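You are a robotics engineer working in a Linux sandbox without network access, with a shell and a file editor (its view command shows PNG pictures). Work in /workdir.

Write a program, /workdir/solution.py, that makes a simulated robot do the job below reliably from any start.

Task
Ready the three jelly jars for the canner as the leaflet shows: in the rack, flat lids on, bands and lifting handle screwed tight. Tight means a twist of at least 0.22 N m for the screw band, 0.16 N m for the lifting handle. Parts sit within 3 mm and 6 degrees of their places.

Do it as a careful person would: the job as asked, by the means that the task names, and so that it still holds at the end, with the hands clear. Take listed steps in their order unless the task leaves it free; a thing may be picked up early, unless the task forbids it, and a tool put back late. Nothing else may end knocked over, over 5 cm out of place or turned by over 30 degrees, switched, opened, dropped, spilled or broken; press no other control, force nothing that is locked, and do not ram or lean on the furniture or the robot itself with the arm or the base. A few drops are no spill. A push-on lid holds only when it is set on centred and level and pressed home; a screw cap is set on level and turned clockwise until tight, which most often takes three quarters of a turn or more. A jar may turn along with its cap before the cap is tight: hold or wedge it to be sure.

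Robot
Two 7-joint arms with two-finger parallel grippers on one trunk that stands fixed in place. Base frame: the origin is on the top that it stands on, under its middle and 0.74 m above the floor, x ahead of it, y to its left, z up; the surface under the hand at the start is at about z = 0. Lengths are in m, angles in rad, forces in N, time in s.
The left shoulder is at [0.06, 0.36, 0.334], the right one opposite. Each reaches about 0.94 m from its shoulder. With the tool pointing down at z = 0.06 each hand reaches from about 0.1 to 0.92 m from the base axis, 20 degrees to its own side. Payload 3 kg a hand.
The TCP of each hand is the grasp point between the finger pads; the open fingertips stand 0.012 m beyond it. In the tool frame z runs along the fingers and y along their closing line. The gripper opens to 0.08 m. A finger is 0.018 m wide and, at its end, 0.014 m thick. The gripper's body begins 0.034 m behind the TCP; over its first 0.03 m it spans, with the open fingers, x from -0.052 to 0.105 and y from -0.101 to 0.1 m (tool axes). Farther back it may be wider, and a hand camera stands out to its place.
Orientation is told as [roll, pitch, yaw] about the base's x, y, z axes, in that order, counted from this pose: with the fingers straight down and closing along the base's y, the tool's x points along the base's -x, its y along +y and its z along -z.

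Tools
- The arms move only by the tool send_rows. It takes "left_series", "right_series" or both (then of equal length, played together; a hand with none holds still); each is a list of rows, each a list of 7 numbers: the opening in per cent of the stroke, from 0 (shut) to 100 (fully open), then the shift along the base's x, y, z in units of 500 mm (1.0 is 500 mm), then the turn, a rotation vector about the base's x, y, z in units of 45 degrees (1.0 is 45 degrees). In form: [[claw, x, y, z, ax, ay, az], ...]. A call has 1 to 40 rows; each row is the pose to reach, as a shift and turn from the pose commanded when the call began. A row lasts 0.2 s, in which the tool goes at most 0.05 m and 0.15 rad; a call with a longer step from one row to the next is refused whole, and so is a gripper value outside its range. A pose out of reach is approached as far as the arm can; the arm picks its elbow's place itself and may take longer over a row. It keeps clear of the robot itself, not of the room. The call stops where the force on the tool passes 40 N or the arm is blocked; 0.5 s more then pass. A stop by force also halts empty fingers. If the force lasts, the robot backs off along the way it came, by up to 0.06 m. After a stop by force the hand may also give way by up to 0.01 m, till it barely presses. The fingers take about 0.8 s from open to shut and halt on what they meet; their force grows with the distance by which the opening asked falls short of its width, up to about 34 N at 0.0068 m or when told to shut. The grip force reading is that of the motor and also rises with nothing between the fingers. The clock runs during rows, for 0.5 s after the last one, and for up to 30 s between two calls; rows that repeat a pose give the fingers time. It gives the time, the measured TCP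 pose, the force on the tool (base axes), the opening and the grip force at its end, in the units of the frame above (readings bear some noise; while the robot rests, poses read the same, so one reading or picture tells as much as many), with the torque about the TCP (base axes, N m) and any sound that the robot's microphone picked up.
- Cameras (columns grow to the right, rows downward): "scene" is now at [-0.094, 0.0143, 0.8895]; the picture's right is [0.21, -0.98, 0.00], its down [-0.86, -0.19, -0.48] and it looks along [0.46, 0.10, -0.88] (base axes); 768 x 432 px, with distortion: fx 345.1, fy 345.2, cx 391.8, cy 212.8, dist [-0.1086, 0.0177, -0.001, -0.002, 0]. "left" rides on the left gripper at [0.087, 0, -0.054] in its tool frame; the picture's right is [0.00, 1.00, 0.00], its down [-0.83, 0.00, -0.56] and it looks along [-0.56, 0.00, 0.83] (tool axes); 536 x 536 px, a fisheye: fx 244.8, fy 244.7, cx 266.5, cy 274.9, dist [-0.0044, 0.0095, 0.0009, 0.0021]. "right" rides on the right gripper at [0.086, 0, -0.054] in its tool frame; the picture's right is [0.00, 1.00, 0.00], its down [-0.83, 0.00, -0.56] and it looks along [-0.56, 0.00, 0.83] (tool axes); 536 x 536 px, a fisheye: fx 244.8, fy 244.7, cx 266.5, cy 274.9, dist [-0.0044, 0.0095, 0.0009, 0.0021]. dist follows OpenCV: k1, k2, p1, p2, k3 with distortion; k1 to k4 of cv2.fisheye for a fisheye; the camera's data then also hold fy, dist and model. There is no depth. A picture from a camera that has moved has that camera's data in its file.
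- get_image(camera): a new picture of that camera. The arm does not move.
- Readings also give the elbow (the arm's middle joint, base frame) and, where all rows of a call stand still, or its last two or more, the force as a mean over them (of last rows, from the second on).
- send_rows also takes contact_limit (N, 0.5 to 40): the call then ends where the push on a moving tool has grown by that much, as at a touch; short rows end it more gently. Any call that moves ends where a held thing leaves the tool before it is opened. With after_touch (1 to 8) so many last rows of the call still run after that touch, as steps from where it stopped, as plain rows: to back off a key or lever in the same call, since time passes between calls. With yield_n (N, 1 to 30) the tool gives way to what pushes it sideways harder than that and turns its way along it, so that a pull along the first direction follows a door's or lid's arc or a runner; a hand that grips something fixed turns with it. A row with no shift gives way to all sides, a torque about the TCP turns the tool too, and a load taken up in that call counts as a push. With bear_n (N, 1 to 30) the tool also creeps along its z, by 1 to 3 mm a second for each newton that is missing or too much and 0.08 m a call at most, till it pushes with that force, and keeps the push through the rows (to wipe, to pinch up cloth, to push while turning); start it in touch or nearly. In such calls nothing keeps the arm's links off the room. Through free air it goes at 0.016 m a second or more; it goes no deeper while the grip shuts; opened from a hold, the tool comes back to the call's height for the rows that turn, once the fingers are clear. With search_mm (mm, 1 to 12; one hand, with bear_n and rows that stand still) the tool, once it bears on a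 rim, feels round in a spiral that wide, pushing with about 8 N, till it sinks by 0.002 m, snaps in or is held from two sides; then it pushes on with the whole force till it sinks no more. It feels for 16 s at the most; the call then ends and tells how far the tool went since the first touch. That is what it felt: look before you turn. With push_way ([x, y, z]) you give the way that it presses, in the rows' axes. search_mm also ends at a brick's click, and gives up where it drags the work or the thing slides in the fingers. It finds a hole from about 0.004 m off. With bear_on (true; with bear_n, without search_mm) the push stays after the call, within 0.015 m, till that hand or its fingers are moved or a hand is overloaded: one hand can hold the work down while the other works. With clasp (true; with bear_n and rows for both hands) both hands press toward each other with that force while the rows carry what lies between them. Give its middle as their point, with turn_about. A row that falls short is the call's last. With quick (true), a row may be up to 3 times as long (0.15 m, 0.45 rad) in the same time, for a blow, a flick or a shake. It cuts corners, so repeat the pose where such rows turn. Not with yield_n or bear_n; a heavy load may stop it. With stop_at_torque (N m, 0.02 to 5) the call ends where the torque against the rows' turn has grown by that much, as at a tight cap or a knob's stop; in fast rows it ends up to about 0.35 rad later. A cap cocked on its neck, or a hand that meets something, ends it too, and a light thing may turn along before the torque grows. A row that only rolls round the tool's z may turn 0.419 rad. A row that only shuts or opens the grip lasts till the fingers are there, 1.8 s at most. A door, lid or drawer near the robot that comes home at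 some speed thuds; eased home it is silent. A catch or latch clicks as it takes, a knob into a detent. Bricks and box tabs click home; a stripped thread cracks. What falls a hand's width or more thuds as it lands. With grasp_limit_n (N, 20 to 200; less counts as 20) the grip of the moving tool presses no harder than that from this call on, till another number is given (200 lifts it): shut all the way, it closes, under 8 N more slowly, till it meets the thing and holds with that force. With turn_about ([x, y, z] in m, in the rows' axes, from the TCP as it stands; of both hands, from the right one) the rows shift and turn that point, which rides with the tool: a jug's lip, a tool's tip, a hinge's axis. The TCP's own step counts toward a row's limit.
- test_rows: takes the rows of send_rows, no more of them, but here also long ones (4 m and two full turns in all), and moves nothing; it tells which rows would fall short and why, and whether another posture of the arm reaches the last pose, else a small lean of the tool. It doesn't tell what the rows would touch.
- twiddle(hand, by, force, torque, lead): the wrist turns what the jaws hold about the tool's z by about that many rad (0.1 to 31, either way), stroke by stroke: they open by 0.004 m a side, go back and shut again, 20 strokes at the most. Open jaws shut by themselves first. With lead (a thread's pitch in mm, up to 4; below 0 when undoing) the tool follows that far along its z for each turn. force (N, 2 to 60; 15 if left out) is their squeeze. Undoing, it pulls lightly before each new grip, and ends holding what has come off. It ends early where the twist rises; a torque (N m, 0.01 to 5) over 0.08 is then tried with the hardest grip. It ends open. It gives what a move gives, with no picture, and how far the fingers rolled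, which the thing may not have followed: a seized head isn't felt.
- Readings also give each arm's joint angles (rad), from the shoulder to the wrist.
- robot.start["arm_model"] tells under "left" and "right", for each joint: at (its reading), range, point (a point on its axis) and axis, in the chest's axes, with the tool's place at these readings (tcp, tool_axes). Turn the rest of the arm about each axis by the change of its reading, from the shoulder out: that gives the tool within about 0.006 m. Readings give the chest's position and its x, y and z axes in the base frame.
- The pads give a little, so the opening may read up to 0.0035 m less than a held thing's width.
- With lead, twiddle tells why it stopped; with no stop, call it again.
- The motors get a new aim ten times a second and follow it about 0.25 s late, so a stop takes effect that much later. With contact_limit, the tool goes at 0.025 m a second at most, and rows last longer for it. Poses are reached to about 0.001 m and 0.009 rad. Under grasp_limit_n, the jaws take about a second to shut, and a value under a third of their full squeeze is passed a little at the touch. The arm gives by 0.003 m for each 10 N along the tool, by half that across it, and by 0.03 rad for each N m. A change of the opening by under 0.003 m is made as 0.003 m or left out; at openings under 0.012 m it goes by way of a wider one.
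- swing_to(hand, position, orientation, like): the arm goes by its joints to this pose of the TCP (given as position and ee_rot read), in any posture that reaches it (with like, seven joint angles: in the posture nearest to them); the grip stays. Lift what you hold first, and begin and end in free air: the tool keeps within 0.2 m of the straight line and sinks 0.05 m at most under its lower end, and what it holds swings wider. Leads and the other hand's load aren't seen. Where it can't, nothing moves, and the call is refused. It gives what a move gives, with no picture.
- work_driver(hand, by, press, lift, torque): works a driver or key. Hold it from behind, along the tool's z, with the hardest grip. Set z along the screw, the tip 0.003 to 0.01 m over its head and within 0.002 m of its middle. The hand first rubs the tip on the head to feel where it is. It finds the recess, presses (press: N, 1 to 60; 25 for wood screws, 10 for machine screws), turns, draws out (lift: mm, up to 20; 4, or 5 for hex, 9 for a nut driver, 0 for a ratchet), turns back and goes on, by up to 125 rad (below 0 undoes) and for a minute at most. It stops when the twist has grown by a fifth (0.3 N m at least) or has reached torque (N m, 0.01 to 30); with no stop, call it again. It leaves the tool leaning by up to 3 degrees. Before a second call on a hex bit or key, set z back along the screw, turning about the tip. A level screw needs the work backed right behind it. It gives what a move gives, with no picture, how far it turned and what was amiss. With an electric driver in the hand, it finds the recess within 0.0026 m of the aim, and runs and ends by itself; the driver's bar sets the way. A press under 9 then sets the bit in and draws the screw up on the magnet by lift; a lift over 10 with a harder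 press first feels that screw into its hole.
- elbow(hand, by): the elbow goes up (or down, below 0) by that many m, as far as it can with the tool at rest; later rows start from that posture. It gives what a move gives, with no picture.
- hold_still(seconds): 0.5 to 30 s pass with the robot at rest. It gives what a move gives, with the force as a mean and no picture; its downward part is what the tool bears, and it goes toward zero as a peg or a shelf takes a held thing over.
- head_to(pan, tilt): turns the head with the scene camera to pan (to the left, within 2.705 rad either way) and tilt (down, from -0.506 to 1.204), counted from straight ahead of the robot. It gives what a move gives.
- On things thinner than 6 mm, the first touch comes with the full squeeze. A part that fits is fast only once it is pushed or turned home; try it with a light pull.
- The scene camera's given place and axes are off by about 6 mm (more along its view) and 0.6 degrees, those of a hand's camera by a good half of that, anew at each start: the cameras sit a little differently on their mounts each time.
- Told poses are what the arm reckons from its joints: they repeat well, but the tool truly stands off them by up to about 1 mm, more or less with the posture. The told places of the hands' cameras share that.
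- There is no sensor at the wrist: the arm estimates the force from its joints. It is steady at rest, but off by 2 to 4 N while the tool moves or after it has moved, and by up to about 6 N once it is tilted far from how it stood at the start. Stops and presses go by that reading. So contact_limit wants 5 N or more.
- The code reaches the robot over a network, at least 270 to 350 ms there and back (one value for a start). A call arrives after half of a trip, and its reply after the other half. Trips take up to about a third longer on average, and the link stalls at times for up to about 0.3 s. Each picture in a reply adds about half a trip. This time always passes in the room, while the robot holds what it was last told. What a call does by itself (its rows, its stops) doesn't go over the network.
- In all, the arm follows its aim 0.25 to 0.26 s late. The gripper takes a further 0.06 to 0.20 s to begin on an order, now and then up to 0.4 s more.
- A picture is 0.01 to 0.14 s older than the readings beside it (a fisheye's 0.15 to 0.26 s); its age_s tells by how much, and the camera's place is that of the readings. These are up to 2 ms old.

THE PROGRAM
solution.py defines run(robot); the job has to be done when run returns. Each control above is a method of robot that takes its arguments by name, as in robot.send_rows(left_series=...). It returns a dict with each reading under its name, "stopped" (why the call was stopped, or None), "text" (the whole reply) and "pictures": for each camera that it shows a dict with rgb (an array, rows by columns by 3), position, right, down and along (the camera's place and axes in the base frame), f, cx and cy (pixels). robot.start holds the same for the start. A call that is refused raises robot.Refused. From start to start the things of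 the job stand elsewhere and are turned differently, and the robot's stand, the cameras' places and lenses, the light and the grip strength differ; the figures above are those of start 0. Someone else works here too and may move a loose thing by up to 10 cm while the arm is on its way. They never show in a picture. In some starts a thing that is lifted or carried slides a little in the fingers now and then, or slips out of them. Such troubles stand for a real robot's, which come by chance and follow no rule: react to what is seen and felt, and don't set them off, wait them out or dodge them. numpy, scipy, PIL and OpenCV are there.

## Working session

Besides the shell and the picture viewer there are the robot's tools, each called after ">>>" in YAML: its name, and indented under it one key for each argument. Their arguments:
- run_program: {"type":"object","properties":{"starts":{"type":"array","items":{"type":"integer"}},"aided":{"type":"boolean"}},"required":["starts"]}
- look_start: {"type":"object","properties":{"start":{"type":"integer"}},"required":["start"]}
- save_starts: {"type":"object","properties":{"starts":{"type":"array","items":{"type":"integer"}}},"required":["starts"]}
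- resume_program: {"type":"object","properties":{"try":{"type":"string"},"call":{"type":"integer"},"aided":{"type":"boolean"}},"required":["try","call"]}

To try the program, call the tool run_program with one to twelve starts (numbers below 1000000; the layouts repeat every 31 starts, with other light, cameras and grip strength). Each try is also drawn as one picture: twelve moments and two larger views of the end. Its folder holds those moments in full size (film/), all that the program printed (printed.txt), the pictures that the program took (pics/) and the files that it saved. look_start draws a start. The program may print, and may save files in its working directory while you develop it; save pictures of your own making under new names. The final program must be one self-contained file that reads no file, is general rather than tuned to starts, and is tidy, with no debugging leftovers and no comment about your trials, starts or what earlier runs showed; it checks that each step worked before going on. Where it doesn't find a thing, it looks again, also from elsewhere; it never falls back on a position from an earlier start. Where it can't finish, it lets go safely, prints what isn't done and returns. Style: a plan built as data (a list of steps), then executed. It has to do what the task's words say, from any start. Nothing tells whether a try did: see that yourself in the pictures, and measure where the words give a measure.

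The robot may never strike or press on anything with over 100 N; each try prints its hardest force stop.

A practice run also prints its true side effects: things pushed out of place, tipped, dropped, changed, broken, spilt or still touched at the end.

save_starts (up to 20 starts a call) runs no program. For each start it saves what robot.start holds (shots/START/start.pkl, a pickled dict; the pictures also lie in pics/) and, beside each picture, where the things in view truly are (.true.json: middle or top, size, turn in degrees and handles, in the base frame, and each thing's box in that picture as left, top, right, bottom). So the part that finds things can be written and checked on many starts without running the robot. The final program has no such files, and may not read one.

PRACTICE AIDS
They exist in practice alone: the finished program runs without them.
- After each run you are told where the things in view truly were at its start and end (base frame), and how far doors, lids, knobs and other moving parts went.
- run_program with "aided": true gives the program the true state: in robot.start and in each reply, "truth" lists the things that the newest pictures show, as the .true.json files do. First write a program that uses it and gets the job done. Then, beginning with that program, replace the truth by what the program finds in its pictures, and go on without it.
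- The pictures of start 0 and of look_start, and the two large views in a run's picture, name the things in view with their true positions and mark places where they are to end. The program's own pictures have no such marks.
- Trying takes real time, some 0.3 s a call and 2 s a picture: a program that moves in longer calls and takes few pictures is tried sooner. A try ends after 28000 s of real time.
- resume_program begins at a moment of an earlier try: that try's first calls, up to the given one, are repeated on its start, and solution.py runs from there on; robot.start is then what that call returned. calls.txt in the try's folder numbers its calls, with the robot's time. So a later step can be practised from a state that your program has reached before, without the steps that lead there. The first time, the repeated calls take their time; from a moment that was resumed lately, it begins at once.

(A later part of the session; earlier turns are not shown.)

```bash
cd /workdir; cat dev/src/00_head* dev/src/05_const* dev/src/10_geometry* dev/src/20_arm* dev/src/30_camera*
```

```text
"""Ready three jelly jars for the canner: into the rack, lids on, bands and lifting handle tight."""

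from collections import namedtuple
from functools import cached_property

import cv2
import numpy as np
from scipy.optimize import least_squares
from scipy.spatial.transform import Rotation

# --------------------------------------------------------------------------- sizes (m)

STROKE = 0.08
ROW_SHIFT, ROW_TURN = 0.5, np.pi / 4.0
FELT_CHROMA = (-0.08, -0.33)
RACK_RADIUS, RACK_FLOOR, CUP_SPREAD, CUP_RIM, HOLE_SPREAD = 0.086, 0.003, 0.0522, 0.026, 0.0161
BOARD_TOP, PEDESTAL_TOP = 0.012, 0.027
CARRY_HEIGHT = 0.085
TWIST = 0.3

# --------------------------------------------------------------------------- geometry

X, Y, Z = np.eye(3)
TOOL_DOWN = np.diag([-1.0, 1.0, -1.0])


def unit(v):
    v = np.asarray(v, float)
    return v / (np.linalg.norm(v, axis=-1, keepdims=True) + 1e-12)


def angle_between(a, b):
    return np.arccos(np.clip(np.sum(unit(a) * unit(b), -1), -1.0, 1.0))


def frame(position=(0.0, 0.0, 0.0), axes=np.eye(3)):
    """Homogeneous transform(s) from a position and a matrix whose columns are the axes."""
    position, axes = np.asarray(position, float), np.asarray(axes, float)
    out = np.zeros(np.broadcast_shapes(position.shape[:-1], axes.shape[:-2]) + (4, 4))
    out[..., :3, :3], out[..., :3, 3], out[..., 3, 3] = axes, position, 1.0
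    return out


def inverse(pose):
    back = np.swapaxes(pose[..., :3, :3], -1, -2)
    return frame(-(back @ pose[..., :3, 3:])[..., 0], back)


def carry(pose, points):
    """Points (n, 3) of a frame, or of a stack of frames, in the parent frame."""
    return np.asarray(points, float) @ np.swapaxes(pose[..., :3, :3], -1, -2) + pose[..., None, :3, 3]


def spin(axis, angle, through=(0.0, 0.0, 0.0)):
    """Transform(s) that turn by angle about the line through a point along a unit axis."""
    x, y, z = axis
    cross = np.array([[0.0, -z, y], [z, 0.0, -x], [-y, x, 0.0]])
    angle = np.asarray(angle, float)[..., None, None]
    axes = np.eye(3) + np.sin(angle) * cross + (1.0 - np.cos(angle)) * (cross @ cross)
    through = np.asarray(through, float)
    return frame(through - axes @ through, axes)


def shifted(pose, by):
    return frame(by) @ pose


def level_pose(x, y, yaw):
    return shifted(spin(Z, yaw), (x, y, 0.0))


def along(position, axis):
    """The frame at a position whose z is the given axis, turned as little as possible."""
    axis = unit(axis)
    hinge = np.cross(Z, axis)
    hinge = unit(hinge) if np.linalg.norm(hinge) > 1e-9 else X
    return shifted(spin(hinge, angle_between(Z, axis)), position)


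def facing(pose, y):
    """The same place and z axis, with the y axis as near as may be to the given direction."""
    x = np.cross(y, pose[:3, 2])
    x = unit(x) if np.linalg.norm(x) > 1e-6 else pose[:3, 0]
    return frame(pose[:3, 3], np.stack([x, np.cross(pose[:3, 2], x), pose[:3, 2]], -1))


def backed(poses, by):
    """Tool pose(s) drawn back along the fingers."""
    return poses @ frame(-by * Z)


def tilt_of(poses):
    return angle_between(poses[..., :3, 2], Z)


def twist(start, goal):
    """Shift and rotation vector, in the parent's axes, that lead from one pose to another."""
    return goal[:3, 3] - start[:3, 3], Rotation.from_matrix(goal[:3, :3] @ start[:3, :3].T).as_rotvec()


def nudge(change):
    """The transform of six numbers: a shift and a rotation vector."""
    return frame(change[:3], Rotation.from_rotvec(change[3:]).as_matrix())


def ring(radius, height, count):
    angle = np.linspace(0.0, 2.0 * np.pi, count, endpoint=False)
    return np.stack([radius * np.cos(angle), radius * np.sin(angle), np.full(count, height)], -1)


def circle(count):
    return np.linspace(-np.pi, np.pi, count, endpoint=False)


def grid(*axes):
    return np.stack(np.meshgrid(*axes, indexing="ij"), -1).reshape(-1, len(axes))


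class Solid:
    """A box (three half sizes) or a cylinder along z (radius and half height), with rounded edges."""

    def __init__(self, pose, half, rounding=0.0):
        self.pose, self.half, self.rounding = pose, np.asarray(half, float), rounding
        self.bound = np.linalg.norm(self.half) + rounding

    def distance(self, points):
        local = np.abs((points - self.pose[:3, 3]) @ self.pose[:3, :3])
        if len(self.half) == 2:
            local = np.stack([np.hypot(local[..., 0], local[..., 1]), local[..., 2]], -1)
        local = local - self.half
        outside = np.sqrt(np.sum(np.maximum(local, 0.0) ** 2, -1))
        return outside + np.minimum(local.max(-1), 0.0) - self.rounding


def block(low, high):
    low, high = np.asarray(low, float), np.asarray(high, float)
    return Solid(frame((low + high) / 2.0), (high - low) / 2.0)


def capsule(a, b, radius):
    return Solid(along((a + b) / 2.0, b - a), (0.0, np.linalg.norm(b - a) / 2.0), radius)


def swollen(solids, by):
    return [Solid(solid.pose, solid.half, solid.rounding + by) for solid in solids]


def clearance(points, solids, radii=0.0, most=0.08):
    """Least distance (up to most) of each set of balls, points[..., ball, xyz], from the solids."""
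    least = np.full(points.shape[:-2], most)
    if least.size:
        flat = points.reshape(-1, 3)
        low, high = flat.min(0), flat.max(0)
        reach = most + np.max(radii)
        for solid in solids:
            centre = solid.pose[:3, 3]
            if np.linalg.norm(centre - np.clip(centre, low, high)) < solid.bound + reach:
                least = np.minimum(least, (solid.distance(points) - radii).min(-1))
    return least


# --------------------------------------------------------------------------- the arm's model

def turn_between(axis, a, b):
    """Angle about a unit axis that takes the vector(s) a to b."""
    return np.arctan2(np.cross(a, b) @ axis, np.sum(a * b, -1) - (a @ axis) * (b @ axis))


def two_turns(outer, inner, a, b):
    """Both angle pairs about two square axes, inner first, that take a to b (nan where none does)."""
    on_outer, on_inner = b @ outer, a @ inner
    rest = np.sum(a * a, -1) - on_outer ** 2 - on_inner ** 2
    side = np.sqrt(np.where(rest >= 0.0, rest, np.nan)) * np.array([[1.0], [-1.0]])
    middle = on_outer[:, None] * outer + on_inner[:, None] * inner + side[..., None] * np.cross(outer, inner)
    return turn_between(outer, middle, b).ravel(), turn_between(inner, a, middle).ravel()


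def hand_points(opening):
    """Points on the fingers and on the gripper's body with its camera (tool frame), and a margin for each."""
    fingers = [(x, side * (opening / 2.0 + out), z)
               for z, thick in ((0.012, 0.014), (0.0, 0.015), (-0.012, 0.02), (-0.024, 0.027))
               for x in (-0.009, 0.0, 0.009) for out in (0.0, thick) for side in (-1.0, 1.0)]
    across = np.linspace(-0.1, 0.1, 11)
    body = np.vstack([grid((-0.028, 0.0, 0.028), across, (-0.036,)), grid((-0.031, 0.031), across, (-0.065, -0.1)),
                      grid((-0.051,), (-0.025, 0.0, 0.025), (-0.048, -0.07, -0.095)),
                      grid((0.055, 0.08, 0.103), (-0.018, 0.0, 0.018), (-0.036, -0.08))])
    return np.vstack([fingers, body]), np.repeat([0.0, 0.004], [len(fingers), len(body)])


class Chain:
    """Kinematics of one arm, with balls that cover its links."""

    def __init__(self, model, chest):
        axis, point = unit(model["axis"]), np.array(model["point"]) + chest
        tool = frame(np.array(model["tcp"]) + chest, Rotation.from_matrix(np.transpose(model["tool_axes"])).as_matrix())
        for j in range(6, -1, -1):
            back = spin(axis[j], -model["at"][j], point[j])
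            axis[j + 1:], point[j + 1:], tool = axis[j + 1:] @ back[:3, :3].T, carry(back, point[j + 1:]), back @ tool
        self.axis, self.point, self.tool = axis, point, tool
        self.low, self.high = np.array(model["range"]).T
        self.shoulder, upper, elbow, self.wrist = point[0], point[2], point[3], point[5]
        fore = self.wrist + axis[4] * ((elbow - self.wrist) @ axis[4])
        flange, palm = carry(tool, [(0.0, 0.0, -0.27), (0.0, 0.0, -0.12)])
        self.bones = [(2, (self.shoulder + upper) / 2.0, upper, 0.065),
                      (3, elbow - 0.06 * axis[3], elbow + 0.06 * axis[3], 0.065),
                      (4, fore + 0.15 * (self.wrist - fore), fore + 0.75 * (self.wrist - fore), 0.065),
                      (4, self.wrist - 0.07 * axis[5], self.wrist + 0.07 * axis[5], 0.055),
                      (6, flange, palm, 0.047)]
        self.radii = np.repeat([bone[3] for bone in self.bones], 4)

    def links(self, q):
        poses = [spin(self.axis[0], q[..., 0], self.point[0])]
        for j in range(1, 7):
            poses.append(poses[-1] @ spin(self.axis[j], q[..., j], self.point[j]))
        return poses

    def place(self, q):
        """Tool pose(s) and the centres of the links' balls at the joint angles q."""
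        links = self.links(q)
        balls = [carry(links[j], np.linspace(a, b, 4)) for j, a, b, _ in self.bones]
        return links[6] @ self.tool, np.concatenate(balls, -2)

    def column(self):
        """The fixed foot and the shoulder."""
        foot = self.shoulder * (1.0, 1.0, 0.0)
        return [block(foot + (-0.15, -0.09, 0.0), foot + (0.0, 0.09, 0.13)),
                Solid(frame(foot), (0.07, 0.2)),
                capsule(foot + 0.26 * Z, self.shoulder, 0.1)]

    def solids(self, q):
        """The whole arm as an obstacle."""
        tool, balls = self.place(q)
        limbs = [capsule(balls[4 * i], balls[4 * i + 3], bone[3]) for i, bone in enumerate(self.bones)]
        hand = [Solid(tool @ frame((0.0, 0.0, -0.045)), (0.032, 0.1, 0.057)),
                Solid(tool @ frame((0.026, 0.0, -0.065)), (0.08, 0.025, 0.032))]
        return self.column() + limbs + hand

    def margin(self, q):
        return np.minimum(q - self.low, self.high - q).min(-1)

    def follow(self, q, pose):
        """The posture in which rows leave the arm at a nearby pose, moving its joints least; None if out of reach."""
        start = q
        for _ in range(6):
            links = np.array(self.links(q))
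            tool = links[6] @ self.tool
            miss = np.concatenate(twist(tool, pose))
            if np.linalg.norm(miss) < 0.001:
                return q if np.linalg.norm(q - start) < 0.8 else None
            axes = (links[:, :3, :3] @ self.axis[..., None])[..., 0]
            levers = tool[:3, 3] - carry(links, self.point)[np.arange(7), np.arange(7)]
            q = q + np.linalg.pinv(np.vstack([np.cross(axes, levers).T, axes.T]), 0.005) @ miss
        return None

    def postures(self, poses, last=None):
        """All postures that reach the poses, for a set of angles of the last joint: (pose index, q)."""
        axis, point = self.axis, self.point
        if last is None:
            last = np.linspace(self.low[6] + 0.12, self.high[6] - 0.12, 48)
        last = np.broadcast_to(last, (len(poses), np.shape(last)[-1]))
        index, q7 = np.repeat(np.arange(len(poses)), last.shape[1]), last.ravel()
        sixth = (poses @ inverse(self.tool))[index] @ spin(axis[6], -q7, point[6])
        shoulder = carry(inverse(sixth), [self.shoulder])[:, 0] - self.wrist
        upper, fore = self.shoulder - point[3], self.wrist - point[3]
        cosine = (upper @ upper + fore @ fore - np.sum(shoulder ** 2, -1)) / (
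            2.0 * np.linalg.norm(upper) * np.linalg.norm(fore))
        q4 = turn_between(axis[3], fore, upper) - np.arccos(np.where(np.abs(cosine) < 1.0, cosine, np.nan))
        q4 = np.mod(q4, 2.0 * np.pi)
        keep = (q4 > self.low[3]) & (q4 < self.high[3])
        index, q4, q7, sixth, shoulder = index[keep], q4[keep], q7[keep], sixth[keep], shoulder[keep]
        bent = carry(spin(axis[3], -q4, point[3]), [self.shoulder])[:, 0] - self.wrist
        q5, q6 = two_turns(axis[4], axis[5], shoulder, bent)
        index, q4, q7, sixth = np.tile(index, 2), np.tile(q4, 2), np.tile(q7, 2), np.tile(sixth, (2, 1, 1))
        third = (sixth @ spin(axis[5], -q6) @ spin(axis[4], -q5) @ spin(axis[3], -q4))[:, :3, :3]
        q1, q2 = two_turns(axis[0], axis[1], np.tile(axis[2], (len(third), 1)), third @ axis[2])
        rest = (spin(axis[1], -q2) @ spin(axis[0], -q1))[:, :3, :3] @ np.tile(third, (2, 1, 1))
        q3 = turn_between(axis[2], axis[1], rest @ axis[1])
        q = np.stack([q1, q2, q3, *(np.tile(v, 2) for v in (q4, q5, q6, q7))], -1)
        keep = self.margin(q) > 0.0
        return np.tile(index, 2)[keep], q[keep]


# --------------------------------------------------------------------------- cameras

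def camera_pose(picture):
    axes = np.transpose([picture["right"], picture["down"], picture["along"]])
    return frame(picture["position"], Rotation.from_matrix(axes).as_matrix())


def sample(image, pixels):
    """Values of an image between its pixels."""
    flat = np.asarray(pixels, np.float32).reshape(-1, 2)
    padded = np.pad(flat, ((0, -len(flat) % 512 or 512), (0, 0))).reshape(-1, 512, 2)
    values = cv2.remap(image, padded, None, cv2.INTER_LINEAR, borderMode=cv2.BORDER_REPLICATE)
    return values.reshape(-1, *image.shape[2:])[:len(flat)].reshape(*np.shape(pixels)[:-1], *image.shape[2:])


def blur(image, sigma):
    return cv2.GaussianBlur(np.asarray(image, np.float32), (0, 0), sigma)


def ramp(value, low, high):
    return np.clip((value - low) / (high - low), 0.0, 1.0)


def chroma_of(rgb):
    light = np.log(blur(rgb, 0.8) + 6.0)
    return light[..., (0, 2)] - light[..., 1:2]


class View:
    """A picture with its lens and pose, its colours sorted by material, and what the gripper hides."""

    def __init__(self, picture, pose=None, tool=None, opening=STROKE, felt=None):
        self.pose = camera_pose(picture) if pose is None else pose
        self.tool = tool
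        self.focal = np.array([picture["f"], picture["fy"]])
        self.middle = np.array([picture["cx"], picture["cy"]])
        self.dist, self.fisheye = np.asarray(picture["dist"], float), picture["model"] == "fisheye"
        self.rgb = blur(picture["rgb"], 0.7)
        self.free = self.free_mask(opening)
        self.felt = self.felt_colour() if felt is None else felt
        self.rgb *= np.exp(np.insert(FELT_CHROMA - self.felt, 1, 0.0)).astype(np.float32)

    @property
    def eye(self):
        return self.pose[:3, 3]

    def project(self, points):
        """Pixels of points in the base frame; those behind the lens fall outside the picture."""
        local, k = (points - self.eye) @ self.pose[:3, :3], self.dist
        if self.fisheye:
            off = np.hypot(local[..., 0], local[..., 1]) + 1e-12
            angle = np.arctan2(off, local[..., 2])
            bent = angle * np.polyval([*k[::-1], 1.0], angle ** 2)
            return local[..., :2] * (bent / off)[..., None] * self.focal + self.middle
        x, y = np.moveaxis(local[..., :2] / np.maximum(local[..., 2:], 1e-6), -1, 0)
        r2 = x * x + y * y
        gain = np.polyval([k[4], k[1], k[0], 1.0], r2)
        flat = np.stack([x * gain + 2 * k[2] * x * y + k[3] * (r2 + 2 * x * x),
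                         y * gain + k[2] * (r2 + 2 * y * y) + 2 * k[3] * x * y], -1)
        return np.clip(flat, -9.0, 9.0) * self.focal + self.middle

    def free_mask(self, opening):
        """One where the picture shows the room, zero at its rim and on the gripper."""
        free = np.zeros(self.rgb.shape[:2], np.uint8)
        if self.fisheye:
            cv2.circle(free, tuple(np.round(self.middle).astype(int).tolist()), len(free) // 2 - 10, 1, -1)
        else:
            free[:] = 1
        if self.tool is not None:
            parts = [grid((-0.032, 0.033), (y, y + 0.025), (-0.1, -0.033)) for y in np.arange(-0.15, 0.15, 0.025)]
            for side in (-1.0, 1.0):
                inner = opening / 2.0 - 0.001
                parts += [grid((-0.01, 0.01), side * (inner + np.array([0.0, 0.017])), (-0.012, 0.013)),
                          grid((-0.012, 0.012), side * (inner + np.array([0.004, 0.028])), (-0.034, -0.008))]
            for part in parts:
                cv2.fillConvexPoly(free, cv2.convexHull(self.project(carry(self.tool, part)).astype(np.int32)), 0)
        return cv2.erode(free, np.ones((7, 7), np.uint8), borderValue=0).astype(np.float32)

    def felt_colour(self):
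        """Red and blue against green on the table's felt, the greenest thing in view."""
        pixels = self.project(grid(np.linspace(0.15, 0.55, 30), np.linspace(-0.5, 0.5, 70), (0.0,)))
        table = sample(chroma_of(self.rgb), pixels)[sample(self.free, pixels) > 0.5]
        return np.median(table[table[:, 0] < np.percentile(table[:, 0], 20) + 0.08], 0)

    @cached_property
    def maps(self):
        """For each material a map from 0 to 1, and the logarithm of the brightness."""
        red, blue = np.moveaxis(chroma_of(self.rgb) - np.float32(FELT_CHROMA), -1, 0)
        felt = 1.0 - ramp(red, 0.07, 0.17)
        jelly = ramp(red, 0.42, 0.7) * ramp(red + blue, 0.45, 0.7)
        gold = np.maximum(ramp(-blue, 0.35, 0.6) * ramp(-red - blue, -0.1, 0.15),
                          ramp(self.rgb[..., 1], 190.0, 220.0) * ramp(-red - blue, -0.15, 0.0))
        grey = ramp(red + blue, 0.1, 0.25) * ramp(blue - 0.25 * red, -0.16, -0.04) * (1.0 - ramp(red, 0.4, 0.55))
        wood = ramp(red, 0.15, 0.3) * ramp(0.25 * red - blue, 0.1, 0.22) * (1.0 - np.maximum(jelly, gold))
        plain = np.maximum(grey, 1.0 - np.max([felt, jelly, gold, wood], 0))
        light = np.log(blur(self.rgb[..., 1], 0.8) + 6.0)
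        usual = np.average(light, weights=felt * self.free + 1e-6)
        dark = grey * (1.0 - ramp(light - usual, 0.3, 0.7))
        return {"felt": felt, "jelly": jelly, "gold": gold, "grey": grey, "wood": wood, "plain": plain, "dark": dark,
                "light": light}

    def cover(self, points):
        """Leaves out the part of the picture that a thing with these points takes up."""
        cv2.fillConvexPoly(self.free, cv2.convexHull(self.project(points).astype(np.int32)), 0.0)

    def read(self, name, points):
        """A map's values at points in the base frame, and whether the picture shows them."""
        pixels = self.project(points)
        return sample(self.maps[name], pixels), sample(self.free, pixels)


def seen(views, name, points):
    """A map's mean over the views that show each point; zero where none does."""
    values, shown = np.swapaxes([view.read(name, points) for view in views], 0, 1)
    return (values * shown).sum(0) / np.maximum(shown.sum(0), 0.5)


def sheet(low, high, height, step):
    """A level grid of points, as an image whose rows go along x and whose columns go along y."""
    xs, ys = np.arange(low[0], high[0], step), np.arange(low[1], high[1], step)
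    return grid(xs, ys, (height,)).reshape(len(xs), len(ys), 3)


def ring_mean(image, inner, outer, step):
    """Around each point of a sheet, the mean between two radii."""
    span = np.arange(-int(outer / step), int(outer / step) + 1) * step
    radius = np.hypot(span[:, None], span)
    kernel = ((radius >= inner) & (radius <= outer)).astype(np.float32)
    return cv2.filter2D(np.asarray(image, np.float32), -1, kernel / kernel.sum(), borderType=cv2.BORDER_CONSTANT)


def peaks(score, points, count, apart, least=-np.inf):
    """The points with the highest scores, no two of them close together."""
    score, points, found = score.ravel().copy(), points.reshape(-1, 3), []
    while len(found) < count and score.max() > least:
        found.append(points[np.argmax(score)])
        score[np.linalg.norm(points - found[-1], axis=1) < apart] = -np.inf
    return found
```

```bash
cd /workdir; cat dev/src/32_fit* dev/src/34_rack* dev/src/35_table* dev/src/36_things*
```

```text
# --------------------------------------------------------------------------- fitting outlines

def circle_edge(radius, height, facing=1.0, count=48):
    """Points of a circle about z, with the way (out or in) in which the seen surface ends."""
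    return ring(radius, height, count), ring(facing, 0.0, count)


def join(*edges):
    return tuple(np.vstack(part) for part in zip(*edges))


def part_of(edge, keep):
    return edge[0][keep], edge[1][keep]


def silhouette(profile, eye, spacing=0.003):
    """Outline of a turned shape (radius and height, from the bottom up) as seen from a point."""
    profile = np.asarray(profile, float)
    start, end = profile[:-1], profile[1:]
    normal = unit((end - start)[:, ::-1] * (1.0, -1.0))
    cosine = (np.sum(normal * start, 1) - normal[:, 1] * eye[2]) / (normal[:, 0] * np.hypot(*eye[:2]) + 1e-12)
    limit = np.arccos(np.clip(cosine, -1.0, 1.0))
    share = lambda length: (np.arange(round(length / spacing)) + 0.5)[:, None] / max(round(length / spacing), 1)
    rows = []
    for k in range(len(start)):
        if abs(cosine[k]) < 1.0:
            a, b = np.r_[start[k], limit[k], normal[k]], np.r_[end[k], limit[k], normal[k]]
            rows.append(a + share(np.linalg.norm(b - a)) * (b - a))
        if k:
            a, b = np.r_[start[k], limit[k - 1], normal[k - 1]], np.r_[start[k], limit[k], normal[k]]
            rows.append(a + share(start[k, 0] * abs(limit[k] - limit[k - 1])) * (b - a))
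    rows = np.vstack(rows)
    radius, height, angle, out, up = np.vstack([rows, rows * (1, 1, -1, 1, 1)]).T
    way = np.stack([np.cos(angle + np.arctan2(eye[1], eye[0])), np.sin(angle + np.arctan2(eye[1], eye[0])), 0 * angle], -1)
    points, rough = way * radius[:, None] + height[:, None] * Z, way * out[:, None] + up[:, None] * Z
    sight, around = unit(eye - points), np.cross(Z, way)
    across = np.cross(around, sight)
    on_face = np.abs(np.sum(rough * sight, 1)) < 1e-6
    normals = unit(np.where(on_face[:, None], rough, across * np.sign(np.sum(across * rough, 1))[:, None]))
    ray = points[:, None] + sight[:, None] * np.linspace(-0.05, 0.05, 26)[:, None]
    inside = np.hypot(ray[..., 0], ray[..., 1]) < np.interp(ray[..., 2], profile[:, 1], profile[:, 0]) - 0.0005
    return points[~inside.any(1)], normals[~inside.any(1)]


def hidden(points, eye, solids):
    """Which points lie behind one of the solids."""
    if not len(points):
        return np.zeros(0, bool)
    depth = np.linspace(0.0, 1.0, 25)[1:, None] ** 2
    return clearance(points[:, None] + (eye - points)[:, None] * depth, solids, most=0.002) < 0.0


def free_motions(pose, shifts=(X, Y, Z), turns=None):
    """The small motions that a fit may use, about the pose's own origin; it may tip unless told otherwise."""
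    turns = pose[:3, :2].T if turns is None else turns
    return np.array([[*way, 0, 0, 0] for way in shifts] + [[0, 0, 0, *(25.0 * np.asarray(way))] for way in turns], float)


def sliding(pose):
    return free_motions(pose, (X, Y), ())


def tipping(pose):
    return free_motions(pose, (X, Y))


def moved(pose, change):
    return frame(pose[:3, 3] + change[:3], nudge(change)[:3, :3] @ pose[:3, :3])


def find_edges(view, shape, pose, reach, hiders):
    """For the outline points that a view shows: points, pixels, pixel normals, offsets to edges, strengths."""
    points, normals = shape.outline(carry(inverse(pose), [view.eye])[0])
    points, normals = carry(pose, points), normals @ pose[:3, :3].T
    keep = (sample(view.free, view.project(points)) > 0.5) & ~hidden(points, view.eye, hiders)
    points, normals = points[keep], normals[keep]
    pixels = view.project(points)
    across = unit(view.project(points + 1e-4 * normals) - pixels)
    span = max(reach * view.focal[0] / np.linalg.norm(pose[:3, 3] - view.eye), 1.5)
    offsets = np.arange(-np.ceil(span) - 1.5, np.ceil(span) + 2.0, 0.5)
    line = sample(view.rgb, pixels[:, None] + offsets[:, None] * across[:, None])
    strength, offsets = shape.contrast(line[:, :-4], line[:, 4:]), offsets[2:-2]
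    crest = (strength[:, 1:-1] >= strength[:, :-2]) & (strength[:, 1:-1] > strength[:, 2:])
    worth = np.maximum(strength[:, 1:-1], 0.0) ** 0.5 * crest * np.exp(-0.7 * (offsets[1:-1] / span) ** 2)
    rows, best = np.arange(len(points)), np.argmax(worth, 1) + 1
    before, top, after = (strength[rows, best + k] for k in (-1, 0, 1))
    fine = np.clip(0.25 * (before - after) / np.minimum(before - 2.0 * top + after, -1e-9), -0.25, 0.25)
    return points, pixels, across, offsets[best] + fine, np.clip(top, 0.0, 1.0) * (worth[rows, best - 1] > 0.0)


def fit(views, shape, pose, reaches=(0.008, 0.005, 0.003, 0.002, 0.0015), motions=free_motions, hiders=()):
    """Moves a shape onto the edges in the views. Gives its pose and the share of its outline that fits."""
    for reach in reaches:
        ways, slopes, offsets, weights = motions(pose), [], [], []
        for view in views:
            points, pixels, across, offset, strength = find_edges(view, shape, pose, reach, hiders)
            steps = ways[:, None, :3] + np.cross(ways[:, None, 3:], points - pose[:3, 3])
            slopes.append(np.sum((view.project(points + 1e-5 * steps) - pixels) * across, -1).T / 1e-5)
            offsets.append(offset)
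            weights.append(strength)
        slopes, offsets, weights = np.vstack(slopes), np.concatenate(offsets), np.concatenate(weights)
        change = np.zeros(len(ways))
        for slack in 250.0 * reach * np.array([3.0, 2.0, 1.5, 1.2, 1.2]):
            weight = weights / (1.0 + ((offsets - slopes @ change) / max(slack, 0.6)) ** 2)
            normal = (slopes.T * weight) @ slopes + np.eye(len(ways)) / 0.002 ** 2
            change = np.linalg.solve(normal, (slopes.T * weight) @ offsets)
        pose = moved(pose, change @ ways)
    return pose, agreement(views, shape, pose, hiders)


def agreement(views, shape, pose, hiders=()):
    """The share of a shape's outline that lies on edges, which glare may swell; low where little of it shows."""
    total, count = 0.0, 0
    for view in views:
        offsets, strengths = find_edges(view, shape, pose, 0.0015, hiders)[3:]
        total += max(strengths @ np.exp(-0.5 * ((offsets - swell) / 0.9) ** 2) for swell in (0.0, 0.5, 1.0))
        count += len(offsets)
    return total / max(count, 25)


def best_fit(views, shape, poses, keep=3, **options):
    """The best fit from several first guesses."""
    rough = sorted((fit(views, shape, pose, (0.009, 0.006, 0.004), **options) for pose in poses), key=lambda f: -f[1])
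    return max((fit(views, shape, pose, (0.004, 0.003, 0.002, 0.0015), **options) for pose, _ in rough[:keep]),
               key=lambda f: f[1])


def slide_onto(views, shape, pose, hiders=()):
    """Fits a shape that can only have slid sideways, from farther off if it doesn't fit well nearby."""
    near = fit(views, shape, pose, (0.005, 0.003, 0.002, 0.0015), sliding, hiders)
    if near[1] > 0.7:
        return near
    wide = best_fit(views, shape, shifted(pose, ring(0.007, 0.0, 6)), motions=sliding, hiders=hiders)
    return wide if wide[1] > near[1] + 0.08 else near


def step_of(weights, full, floor=12.0):
    """Contrast: how far a mix of red, green and blue falls from inside to outside, against the brightness."""
    return lambda inner, outer: (inner - outer) @ np.float32(weights) / (full * ((inner + outer).mean(-1) / 2.0 + floor))


def any_step(inner, outer):
    """Contrast of any change in brightness or, counting more, in colour."""
    change = np.log((inner + 8.0) / (outer + 8.0))
    light = change.mean(-1)
    return np.sqrt(np.minimum(light ** 2, 0.05 + 0.1 * light ** 2) + 8.0 * np.var(change, -1)) / 0.2


# --------------------------------------------------------------------------- finding the rack

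CUPS = ring(CUP_SPREAD, RACK_FLOOR, 3)
HOLES = CUPS[:, None] + carry(spin(Z, np.pi / 2.0), np.vstack([np.zeros(3), ring(HOLE_SPREAD, 0.0, 6)]))


class Rack:
    """The disc with three cups round a stud; its frame lies on the table, with x toward the first cup."""

    contrast = staticmethod(step_of((1.0, -1.5, 0.6), 0.12))

    def outline(self, eye):
        return circle_edge(RACK_RADIUS, 0.002, count=120)

    def solids(self, pose):
        return [Solid(pose, (RACK_RADIUS - 0.001, 0.001)), Solid(pose, (0.008, CUP_RIM))] + [
            Solid(pose @ frame(cup * (1.0, 1.0, 0.0)), (0.031, CUP_RIM)) for cup in CUPS]


RACK = Rack()


def spot_rack(views, low=(0.1, -0.55), high=(0.65, 0.55)):
    """The middle of the disc that has felt round it and none on it, with how well it stands out."""
    step = 0.003
    points = sheet(low, high, RACK_FLOOR, step)
    felt = seen(views, "felt", points)
    metal = seen(views, "grey", points) + seen(views, "jelly", points)
    score = (ring_mean(metal - felt, 0.0, RACK_RADIUS - 0.003, step)
             + ring_mean(felt - metal, RACK_RADIUS + 0.003, RACK_RADIUS + 0.02, step)) / 2.0
    return peaks(score, points, 1, 0.0)[0] * (1.0, 1.0, 0.0), score.max()


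def find_holes(view, middle, cups=(0, 1, 2), yaws=np.radians(np.arange(-60.0, 60.0, 3.0)), reach=0.03):
    """The rack's rough pose by the holes in the given cups, which holes were found, and their pixels."""
    step, half = 0.0005, 0.082 + reach
    points = sheet(middle - half, middle + half, RACK_FLOOR, step)
    light, shown = view.read("light", points)
    dark = np.clip(blur(light, 0.004 / step) - blur(light, 0.0016 / step), -0.3, 0.3) * shown
    index = lambda spots: tuple(np.moveaxis(np.round((spots[..., :2] - points[0, 0, :2]) / step).astype(int), -1, 0))
    shifts = lambda most, by: grid(*[np.arange(-most, most + 1e-9, by)] * 2, (0.0,))
    poses = (frame(middle + shifts(reach, 0.002))[:, None] @ spin(Z, yaws)).reshape(-1, 4, 4)
    loose = cv2.dilate(dark, np.ones((7, 7), np.uint8))
    pose = poses[np.argmax(loose[index(carry(poses, HOLES[list(cups)].reshape(-1, 3)))].sum(1))]
    found, spots = [], []
    for holes in HOLES[list(cups)]:
        tries = carry(pose, holes) + shifts(0.005, step)[:, None]
        for hole, row, column in zip(holes, *index(tries[np.argmax(dark[index(tries)].sum(1))])):
            patch = np.s_[row - 7:row + 8, column - 7:column + 8]
            top = np.unravel_index(np.argmax(dark[patch]), (15, 15))
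            sight = view.eye - points[row, column]
            at_rim = points[row, column] + sight * (CUP_RIM - RACK_FLOOR) / sight[2] - carry(pose, holes)[0]
            whole = shown[patch].min() > 0.5 and np.hypot(*at_rim[:2]) < 0.026
            if whole and dark[patch].max() > 0.05 and 2 < min(top) and max(top) < 12:
                weight = np.maximum(dark[patch] - 0.6 * dark[patch].max(), 0.0)
                found.append(hole)
                spots.append(np.tensordot(weight, points[patch], 2) / weight.sum())
    return pose, np.reshape(found, (-1, 3)), view.project(np.reshape(spots, (-1, 3)))


def fit_holes(views, rack, cups):
    """The rack's pose made exact by the holes that show in the given cups."""
    middle, yaw = rack[:3, 3], turn_between(Z, X, rack[:3, 0])
    sightings = [(view, *find_holes(view, middle, cups, yaw + np.radians(np.arange(-6.0, 7.0, 1.5)), 0.004)[1:])
                 for view in views]

    def misses(x):
        return np.concatenate([(x - (*middle[:2], yaw)) / (0.004, 0.004, 0.2)] + [
            (view.project(carry(level_pose(*x), holes)) - pixels).ravel() for view, holes, pixels in sightings])

    best = least_squares(misses, (*middle[:2], yaw), loss="soft_l1", f_scale=0.7, x_scale=0.01).x
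    log("     holes", [len(s[1]) for s in sightings], (best - (*middle[:2], yaw)) * (1000, 1000, 57.3), "rms", np.sqrt(np.mean(misses(best) ** 2)))  # dev
    return level_pose(*best)


def calibrate(views, mount, middle):
    """The camera's true place on the tool and the rack's pose, from several views of the empty rack."""
    sightings = [(view, *find_holes(view, middle)) for view in views]
    sightings = [sighting for sighting in sightings if len(sighting[2]) >= 12]
    if len(sightings) < 2:
        return None
    first = sightings[0][1]
    yaw = np.arctan2(first[1, 0], first[0, 0])

    def misses(x):
        out = [x[:3] / 0.01, x[3:6] / 0.01]
        for view, pose, holes, pixels in sightings:
            thirds = np.round(turn_between(Z, first[:3, 0], pose[:3, 0]) / (2.0 * np.pi / 3.0))
            view.pose = view.tool @ mount @ nudge(x[:6])
            out.append((view.project(carry(level_pose(*x[6:8], x[8] + thirds * 2.0 * np.pi / 3.0), holes)) - pixels).ravel())
        return np.concatenate(out)

    fit = least_squares(misses, [0, 0, 0, 0, 0, 0, *first[:2, 3], yaw], loss="soft_l1", f_scale=0.5, x_scale=0.01)
    log("calibrate", fit.x, "rms", np.sqrt(np.mean(misses(fit.x)[6:] ** 2)), [len(s[2]) for s in sightings])  # dev
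    if np.median(np.abs(misses(fit.x))) > 1.0:
        return None
    return mount @ nudge(fit.x[:6]), level_pose(*fit.x[6:])


# --------------------------------------------------------------------------- finding the table, boards and leaflet

def table_edge(views, rack, way, least):
    """How far the felt goes along x or y before the wooden rim and the wall; least where that doesn't show."""
    reach = np.arange(rack[:3, 3] @ way + 0.32, rack[:3, 3] @ way + 0.8, 0.004)
    across = Y if way[0] else X
    points = reach[:, None, None] * way + (np.arange(-0.7, 0.7, 0.01) + rack[:3, 3] @ across)[:, None] * across
    rim = np.min([seen(views, name, points + out * way)
                  for name, out in (("felt", -0.04), ("felt", -0.02), ("wood", 0.0))], 0).sum(1)
    log("edge", way, reach[np.argmax(rim)] - rack[:3, 3] @ way, rim.max())  # dev
    return max(reach[np.argmax(rim)] + 0.005, least) if rim.max() > 4.0 else least


def level_motions(pose):
    return free_motions(pose, (X, Y), (0.25 * Z,))


def line_edge(a, b, outward, spacing=0.005):
    points = np.linspace(a, b, int(np.linalg.norm(np.subtract(a, b)) / spacing))[1:-1]
    return points, np.broadcast_to(unit(outward), points.shape)


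class Board:
    """A wooden board; its frame lies on the table under its middle."""

    contrast = staticmethod(step_of((1.0, -1.0, 0.0), 0.15))

    def __init__(self, length, width, socket=None):
        self.half, self.socket = np.array([length, width]) / 2.0, socket

    def outline(self, eye):
        x, y = self.half
        return join(*(line_edge((side * x, -y, BOARD_TOP), (side * x, y, BOARD_TOP), side * X) for side in (-1, 1)),
                    *(line_edge((-x, side * y, BOARD_TOP), (x, side * y, BOARD_TOP), side * Y) for side in (-1, 1)))

    def find(self, views, low, high):
        """Its pose, with x toward the socket if it has one, and how well it stands out."""
        step, yaws = 0.005, np.radians(np.arange(-90.0, 90.0, 4.0))
        points, offsets = sheet(low, high, BOARD_TOP, step), sheet((-0.2, -0.2), (0.201, 0.201), 0.0, step)
        wood = np.float32(seen(views, "wood", points) - seen(views, "felt", points))
        scores = []
        for yaw in yaws:
            beyond = (np.abs(offsets @ spin(Z, yaw)[:3, :2]) - self.half).max(-1)
            inside, around = beyond < 0.0, (beyond > 0.0) & (beyond < 0.02)
            kernel = np.float32(inside / inside.sum() - around / around.sum())
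            scores.append(cv2.filter2D(wood, -1, kernel, borderType=cv2.BORDER_CONSTANT) / 2.0)
        turn, row, column = np.unravel_index(np.argmax(scores), np.shape(scores))
        pose = fit(views, self, level_pose(*points[row, column, :2], yaws[turn]), motions=level_motions)[0]
        if self.socket:
            pose = max((pose, pose @ spin(Z, np.pi)), key=lambda way: -seen(
                views, "wood", carry(way, ring(0.003, 0.04, 8) + self.socket * X)).mean() + seen(
                views, "wood", carry(way, ring(0.011, 0.04, 8) + self.socket * X)).mean())
        return pose, np.max(scores)

    def solids(self, pose):
        socket = [Solid(pose @ frame(self.socket * X), (0.015, 0.04))] if self.socket else []
        return [Solid(pose, (*self.half, BOARD_TOP))] + socket


class Leaflet:
    """The folded card that stands behind the rack; its frame lies on the table under its ridge."""

    depth, width, height = 0.0965, 0.21, 0.265
    contrast = staticmethod(any_step)

    def face(self, across, up):
        """Points of the printed face, or of the table before it where up is below zero."""
        y, up = grid(across, up).T
        return np.stack([np.where(up > 0.0, up * self.depth / self.height, up) - self.depth, y, np.maximum(up, 0.0)], -1)

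    def outline(self, eye):
        foot = self.face((-self.width, self.width), (0.0,))
        top = self.face((-self.width, self.width), (0.15,))
        return join(line_edge(*foot, (-self.depth, 0.0, -self.height)),
                    line_edge(foot[0], top[0], -Y), line_edge(foot[1], top[1], Y))

    def find(self, views, rack):
        """Its pose, and how well it stands out."""
        inside = np.vstack([self.face(np.linspace(-0.2, 0.2, 15), (0.008, 0.02)),
                            self.face((-0.2, -0.19, 0.19, 0.2), np.linspace(0.01, 0.07, 4))])
        around = np.vstack([self.face(np.linspace(-0.2, 0.2, 15), (-0.006, -0.018)),
                            self.face((-0.23, -0.22, 0.22, 0.23), np.linspace(0.01, 0.07, 4))])
        spots = rack[:3, 3] + grid(np.arange(0.18, 0.36, 0.008), np.arange(-0.25, 0.25, 0.008), (0.0,))
        poses = (frame(spots)[:, None] @ spin(Z, np.radians(np.arange(-9.0, 10.0, 3.0)))).reshape(-1, 4, 4)
        scores = seen(views, "plain", carry(poses, inside)).mean(1) - seen(views, "plain", carry(poses, around)).mean(1)
        return fit(views, self, poses[np.argmax(scores)], (0.006, 0.004, 0.003, 0.002), level_motions)[0], scores.max()

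    def solids(self, pose):
        lean, half = np.arctan2(self.depth, self.height), np.hypot(self.depth, self.height) / 2.0
        faces = [frame((0.0, 0.0, self.height)) @ spin(Y, side * lean) @ frame((side * 0.015, 0.0, -half))
                 for side in (-1.0, 1.0)]
        return [Solid(pose @ face, (0.016, self.width, half)) for face in faces] + [
            Solid(pose, (self.depth / 2.0, self.width, self.height / 2.0))]


JAR_BOARD, LID_BOARD, LEAFLET = Board(0.3, 0.1, socket=0.13), Board(0.26, 0.17), Leaflet()


# --------------------------------------------------------------------------- the things and how they look

def leaning(tilt, count):
    """Axes that lean by tilt degrees, all round."""
    return list(ring(np.sin(np.radians(tilt)), np.cos(np.radians(tilt)), count))


class Area:
    """The part of the table that is searched: round a point, and not under the leaflet."""

    def __init__(self, middle, radius, leaflet, rack):
        self.middle, self.radius, self.leaflet, self.rack = middle, radius, leaflet, rack

    def holds(self, points):
        local = np.abs(carry(inverse(self.leaflet), points))
        return ((np.linalg.norm((points - self.middle)[..., :2], axis=-1) < self.radius) & (points[..., 0] > 0.09)
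                & ((local[..., 0] > LEAFLET.depth) | (local[..., 1] > LEAFLET.width)))

    def clear_of_rack(self, points):
        return (np.linalg.norm((points - self.rack[:3, 3])[..., :2], axis=-1) > RACK_RADIUS) | (points[..., 2] > 0.06)

    def sheet(self, height, step):
        return sheet(self.middle - self.radius - 0.04, self.middle + self.radius + 0.04, height, step)

    def peaks(self, score, points, count, apart, least):
        return peaks(score * self.holds(points), points, count, apart, least)


Thread = namedtuple("Thread", "home press turn")


class Kind:
    """A turned part: its frame lies in its middle, with z toward the end that belongs on top."""

    name, count = "", 3
    parts = ()                # the cylinders that make it up: radius, bottom, top
    grips = ()                # heights of the grasp point above its middle, the best first
    spare_grips = ()          # more of them, good enough to move it to a better spot
    pitches = (0, 0)          # the tool's lean (degrees) against its axis with which it can be put in place
    rests = ()                # leans (degrees) with which it can be let go on the table, the best first
    seat = 0.0                # height of its middle as it is put in place
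    way_in = 0.0              # how far above that it is still clear of everything
    play = 0.0                # how far off centre it may then be
    thread = None             # height of its middle when home, the press that holds its base still, the turn till home
    least_fit = 0.5
    contrast = None

    @property
    def bottom(self):
        return self.parts[0][1]

    def solids(self, pose):
        return [Solid(pose @ frame((low + high) / 2.0 * Z), (radius, (high - low) / 2.0))
                for radius, low, high in self.parts]

    def points(self):
        return np.vstack([ring(radius, height, 12) for radius, low, high in self.parts
                          for height in np.linspace(low, high, int((high - low) / 0.02) + 2)])

    def width(self, height):
        return 2.0 * min(self.parts, key=lambda part: max(part[1] - height, height - part[2]))[0]

    def lowest(self, pose):
        return carry(pose, self.points())[..., 2].min(-1)

    def fit(self, views, poses, **options):
        return best_fit(views, self, poses, **options)

    def settle(self, views, pose, hiders):
        """A thing that nearly stands on the table, a board or a pedestal does so exactly, if that fits as well."""
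        level = min((0.0, BOARD_TOP, PEDESTAL_TOP), key=lambda top: abs(pose[2, 3] + self.bottom - top))
        tilt, off = np.degrees(tilt_of(pose)), abs(pose[2, 3] + self.bottom - level)
        if tilt > 16.0 or off > 0.007:
            return pose
        standing, score = fit(views, self, frame((*pose[:2, 3], level - self.bottom)), (0.004, 0.002, 0.0015), sliding, hiders)
        return standing if tilt < 7.0 and off < 0.005 or score > agreement(views, self, pose, hiders) - 0.06 else pose


class Jar(Kind):
    name = "jar"
    parts = ((0.027, -0.031, 0.016), (0.0225, 0.016, 0.031))
    grips, spare_grips, pitches, rests = (0.012, 0.006), (0.0,), (-16, 16), (0, 8, 15, 90)
    seat, way_in, play = 0.034, 0.03, 0.012
    least_fit = 0.45
    jelly = ((0.0, -0.0275), (0.021, -0.0275), (0.024, -0.0245), (0.024, 0.0115), (0.0204, 0.018), (0.0204, 0.0235),
             (0.0, 0.0235))
    contrast = staticmethod(step_of((0.65, -1.0, 0.3), 0.12))

    def outline(self, eye):
        """The jelly through the glass and, seen from above, its brighter top inside the mouth."""
        body = silhouette(self.jelly, eye)
        slant = np.degrees(angle_between(eye, Z))
        if slant > 60.0:
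            return body
        near = circle_edge(0.0201, 0.031)[0] @ unit(eye * (1.0, 1.0, 0.0)) / 0.0201
        top = join(part_of(circle_edge(0.0204, 0.0235), near < 0.0), part_of(circle_edge(0.0201, 0.031), near > 0.35))
        return top if slant < 18.0 else join(top, part_of(body, body[0][:, 2] < 0.012))

    def guesses(self, views, area):
        points = np.array([area.sheet(height, 0.003) for height in (0.035, 0.06)])
        score = np.array([ring_mean(seen(views, "jelly", layer), 0.0, 0.024, 0.003) for layer in points])
        return [[along(spot * (1.0, 1.0, 0.85), axis) for axis in [Z] + leaning(25, 4) + leaning(90, 8)]
                for spot in area.peaks(score, points, 5, 0.045, 0.3)]

    def fit(self, views, poses, **options):
        """The jelly narrows toward the mouth; both ways round are tried."""
        found = best_fit(views, self, poses, **options)
        flipped = best_fit(views, self, [found[0] @ spin(X, np.pi, -0.002 * Z)], **options)
        log("     jar ways", found[1], flipped[1])  # dev
        return max(found, flipped, key=lambda f: f[1] + 0.08 * f[0][2, 2])


class Lid(Kind):
    name = "lid"
    parts = ((0.0245, -0.0025, 0.0025),)
    grips, spare_grips, pitches, rests = (0.0103,), (0.005, 0.0), (-8, 8), (0, 15, 30, 45)
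    seat, way_in, play = 0.065, 0.008, 0.0024

    @staticmethod
    def contrast(inner, outer):
        """Gold against anything else, or glare against something darker."""
        glare = ramp(inner[..., 1], 200.0, 245.0) * (inner - outer)[..., 1] / 50.0
        return np.maximum(step_of((0.15, 0.75, -1.6), 0.2)(inner, outer), glare)

    def outline(self, eye):
        return silhouette(((0.0, -0.0005), (0.0246, -0.0005), (0.0246, 0.002), (0.0, 0.002)), eye)

    def guesses(self, views, area):
        points = np.array([area.sheet(height, 0.003) for height in (0.005, 0.017, 0.03, 0.048, 0.067)])
        gold = [seen(views, "gold", layer) for layer in points]
        score = np.array([ring_mean(g, 0.0, 0.023, 0.003) - 2.0 * ring_mean(g, 0.028, 0.04, 0.003) for g in gold])
        return [[along(spot, axis) for axis in [Z] + leaning(25, 4)] for spot in area.peaks(score, points, 5, 0.04, 0.2)]


class Band(Kind):
    name = "band"
    parts = ((0.028, -0.0075, 0.0075),)
    grips, spare_grips, pitches, rests = (0.006, 0.009), (0.0,), (-8, 8), (0, 15, 30, 45, 90)
    seat, way_in, play = 0.068, 0.015, 0.008
    thread = Thread(home=0.062, press=28.0, turn=7.9)
    least_fit = 0.55
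    contrast = staticmethod(step_of((-0.3, 0.0, 1.0), 0.15))

    def outline(self, eye):
        return join(circle_edge(0.0274, 0.0068), circle_edge(0.0183, 0.0068, -1.0, 36))

    def guesses(self, views, area):
        points = np.array([area.sheet(height, 0.002) for height in (0.015, 0.027, 0.042, 0.058, 0.075)])
        grey = [seen(views, "grey", layer) for layer in points]
        score = np.array([ring_mean(g, 0.018, 0.027, 0.002) - 0.5 * ring_mean(g, 0.0, 0.012, 0.002)
                          - ring_mean(g, 0.033, 0.04, 0.002) for g in grey])
        return [[along(spot - 0.007 * axis, axis) for axis in [Z] + leaning(20, 6)]
                for spot in area.peaks(score, points, 6, 0.035, 0.15)]


class Handle(Kind):
    name, count = "handle", 1
    parts = ((0.0065, -0.06, 0.038), (0.017, 0.038, 0.06))
    grips, spare_grips, pitches, rests = (0.049,), (0.02, 0.0, -0.02, -0.04, -0.052), (-64, 8), (85,)
    seat, way_in, play = 0.076, 0.018, 0.01
    thread = Thread(home=0.072, press=22.0, turn=25.1)
    least_fit = 0.45
    shape = ((0.0, -0.06), (0.006, -0.06), (0.006, 0.038), (0.013, 0.0381), (0.0165, 0.042), (0.0165, 0.056),
             (0.013, 0.06), (0.0, 0.06))
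    contrast = staticmethod(any_step)

    def outline(self, eye):
        return silhouette(self.shape, eye)

    def likeness(self, views, poses):
        """How much the colours at each pose are those of a dark knob on a lighter metal tube."""
        knob = carry(poses, np.vstack([ring(0.009, height, 8) for height in (0.044, 0.049, 0.054)]))
        tube = carry(poses, np.linspace(-0.055, 0.03, 10)[:, None] * Z)
        darker = seen(views, "light", tube).mean(-1) - seen(views, "light", knob).mean(-1)
        metal = 1.0 - seen(views, "felt", tube).mean(-1)
        return ramp(seen(views, "dark", knob).mean(-1), 0.4, 0.85) * ramp(metal, 0.2, 0.7) * ramp(darker, -0.1, 0.3)

    def guesses(self, views, area):
        found = []
        for height, axes in ((0.024, leaning(81, 90)), (0.088, leaning(85, 90)), (0.121, [Z])):
            points = area.sheet(height, 0.003)
            dark = seen(views, "dark", points)
            knobs = ring_mean(dark, 0.0, 0.013, 0.003) - 0.5 * ring_mean(dark, 0.024, 0.034, 0.003)
            for knob in area.peaks(knobs * area.clear_of_rack(points), points, 6 if height < 0.05 else 2, 0.025, 0.35):
                poses = np.array([along(knob - 0.049 * axis, axis) for axis in axes])
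                tubes = [seen(views, "plain", carry(poses, np.linspace(-0.055, 0.03, 10)[:, None] * Z)
                              + aside * np.cross(Z, axes)[:, None]).mean(-1) for aside in (0.0, -0.014, 0.014)]
                score = self.likeness(views, poses) * (0.3 + tubes[0] - 0.4 * (tubes[1] + tubes[2]))
                if score.max() > 0.05:
                    found.append([shifted(poses[np.argmax(score)], rise * Z) for rise in (0.0, -0.006, 0.006)])
        return found

    def fit(self, views, poses, **options):
        pose, score = best_fit(views, self, poses, **options)
        return pose, score * self.likeness(views, pose)


JAR, LID, BAND, HANDLE = KINDS = Jar(), Lid(), Band(), Handle()
```

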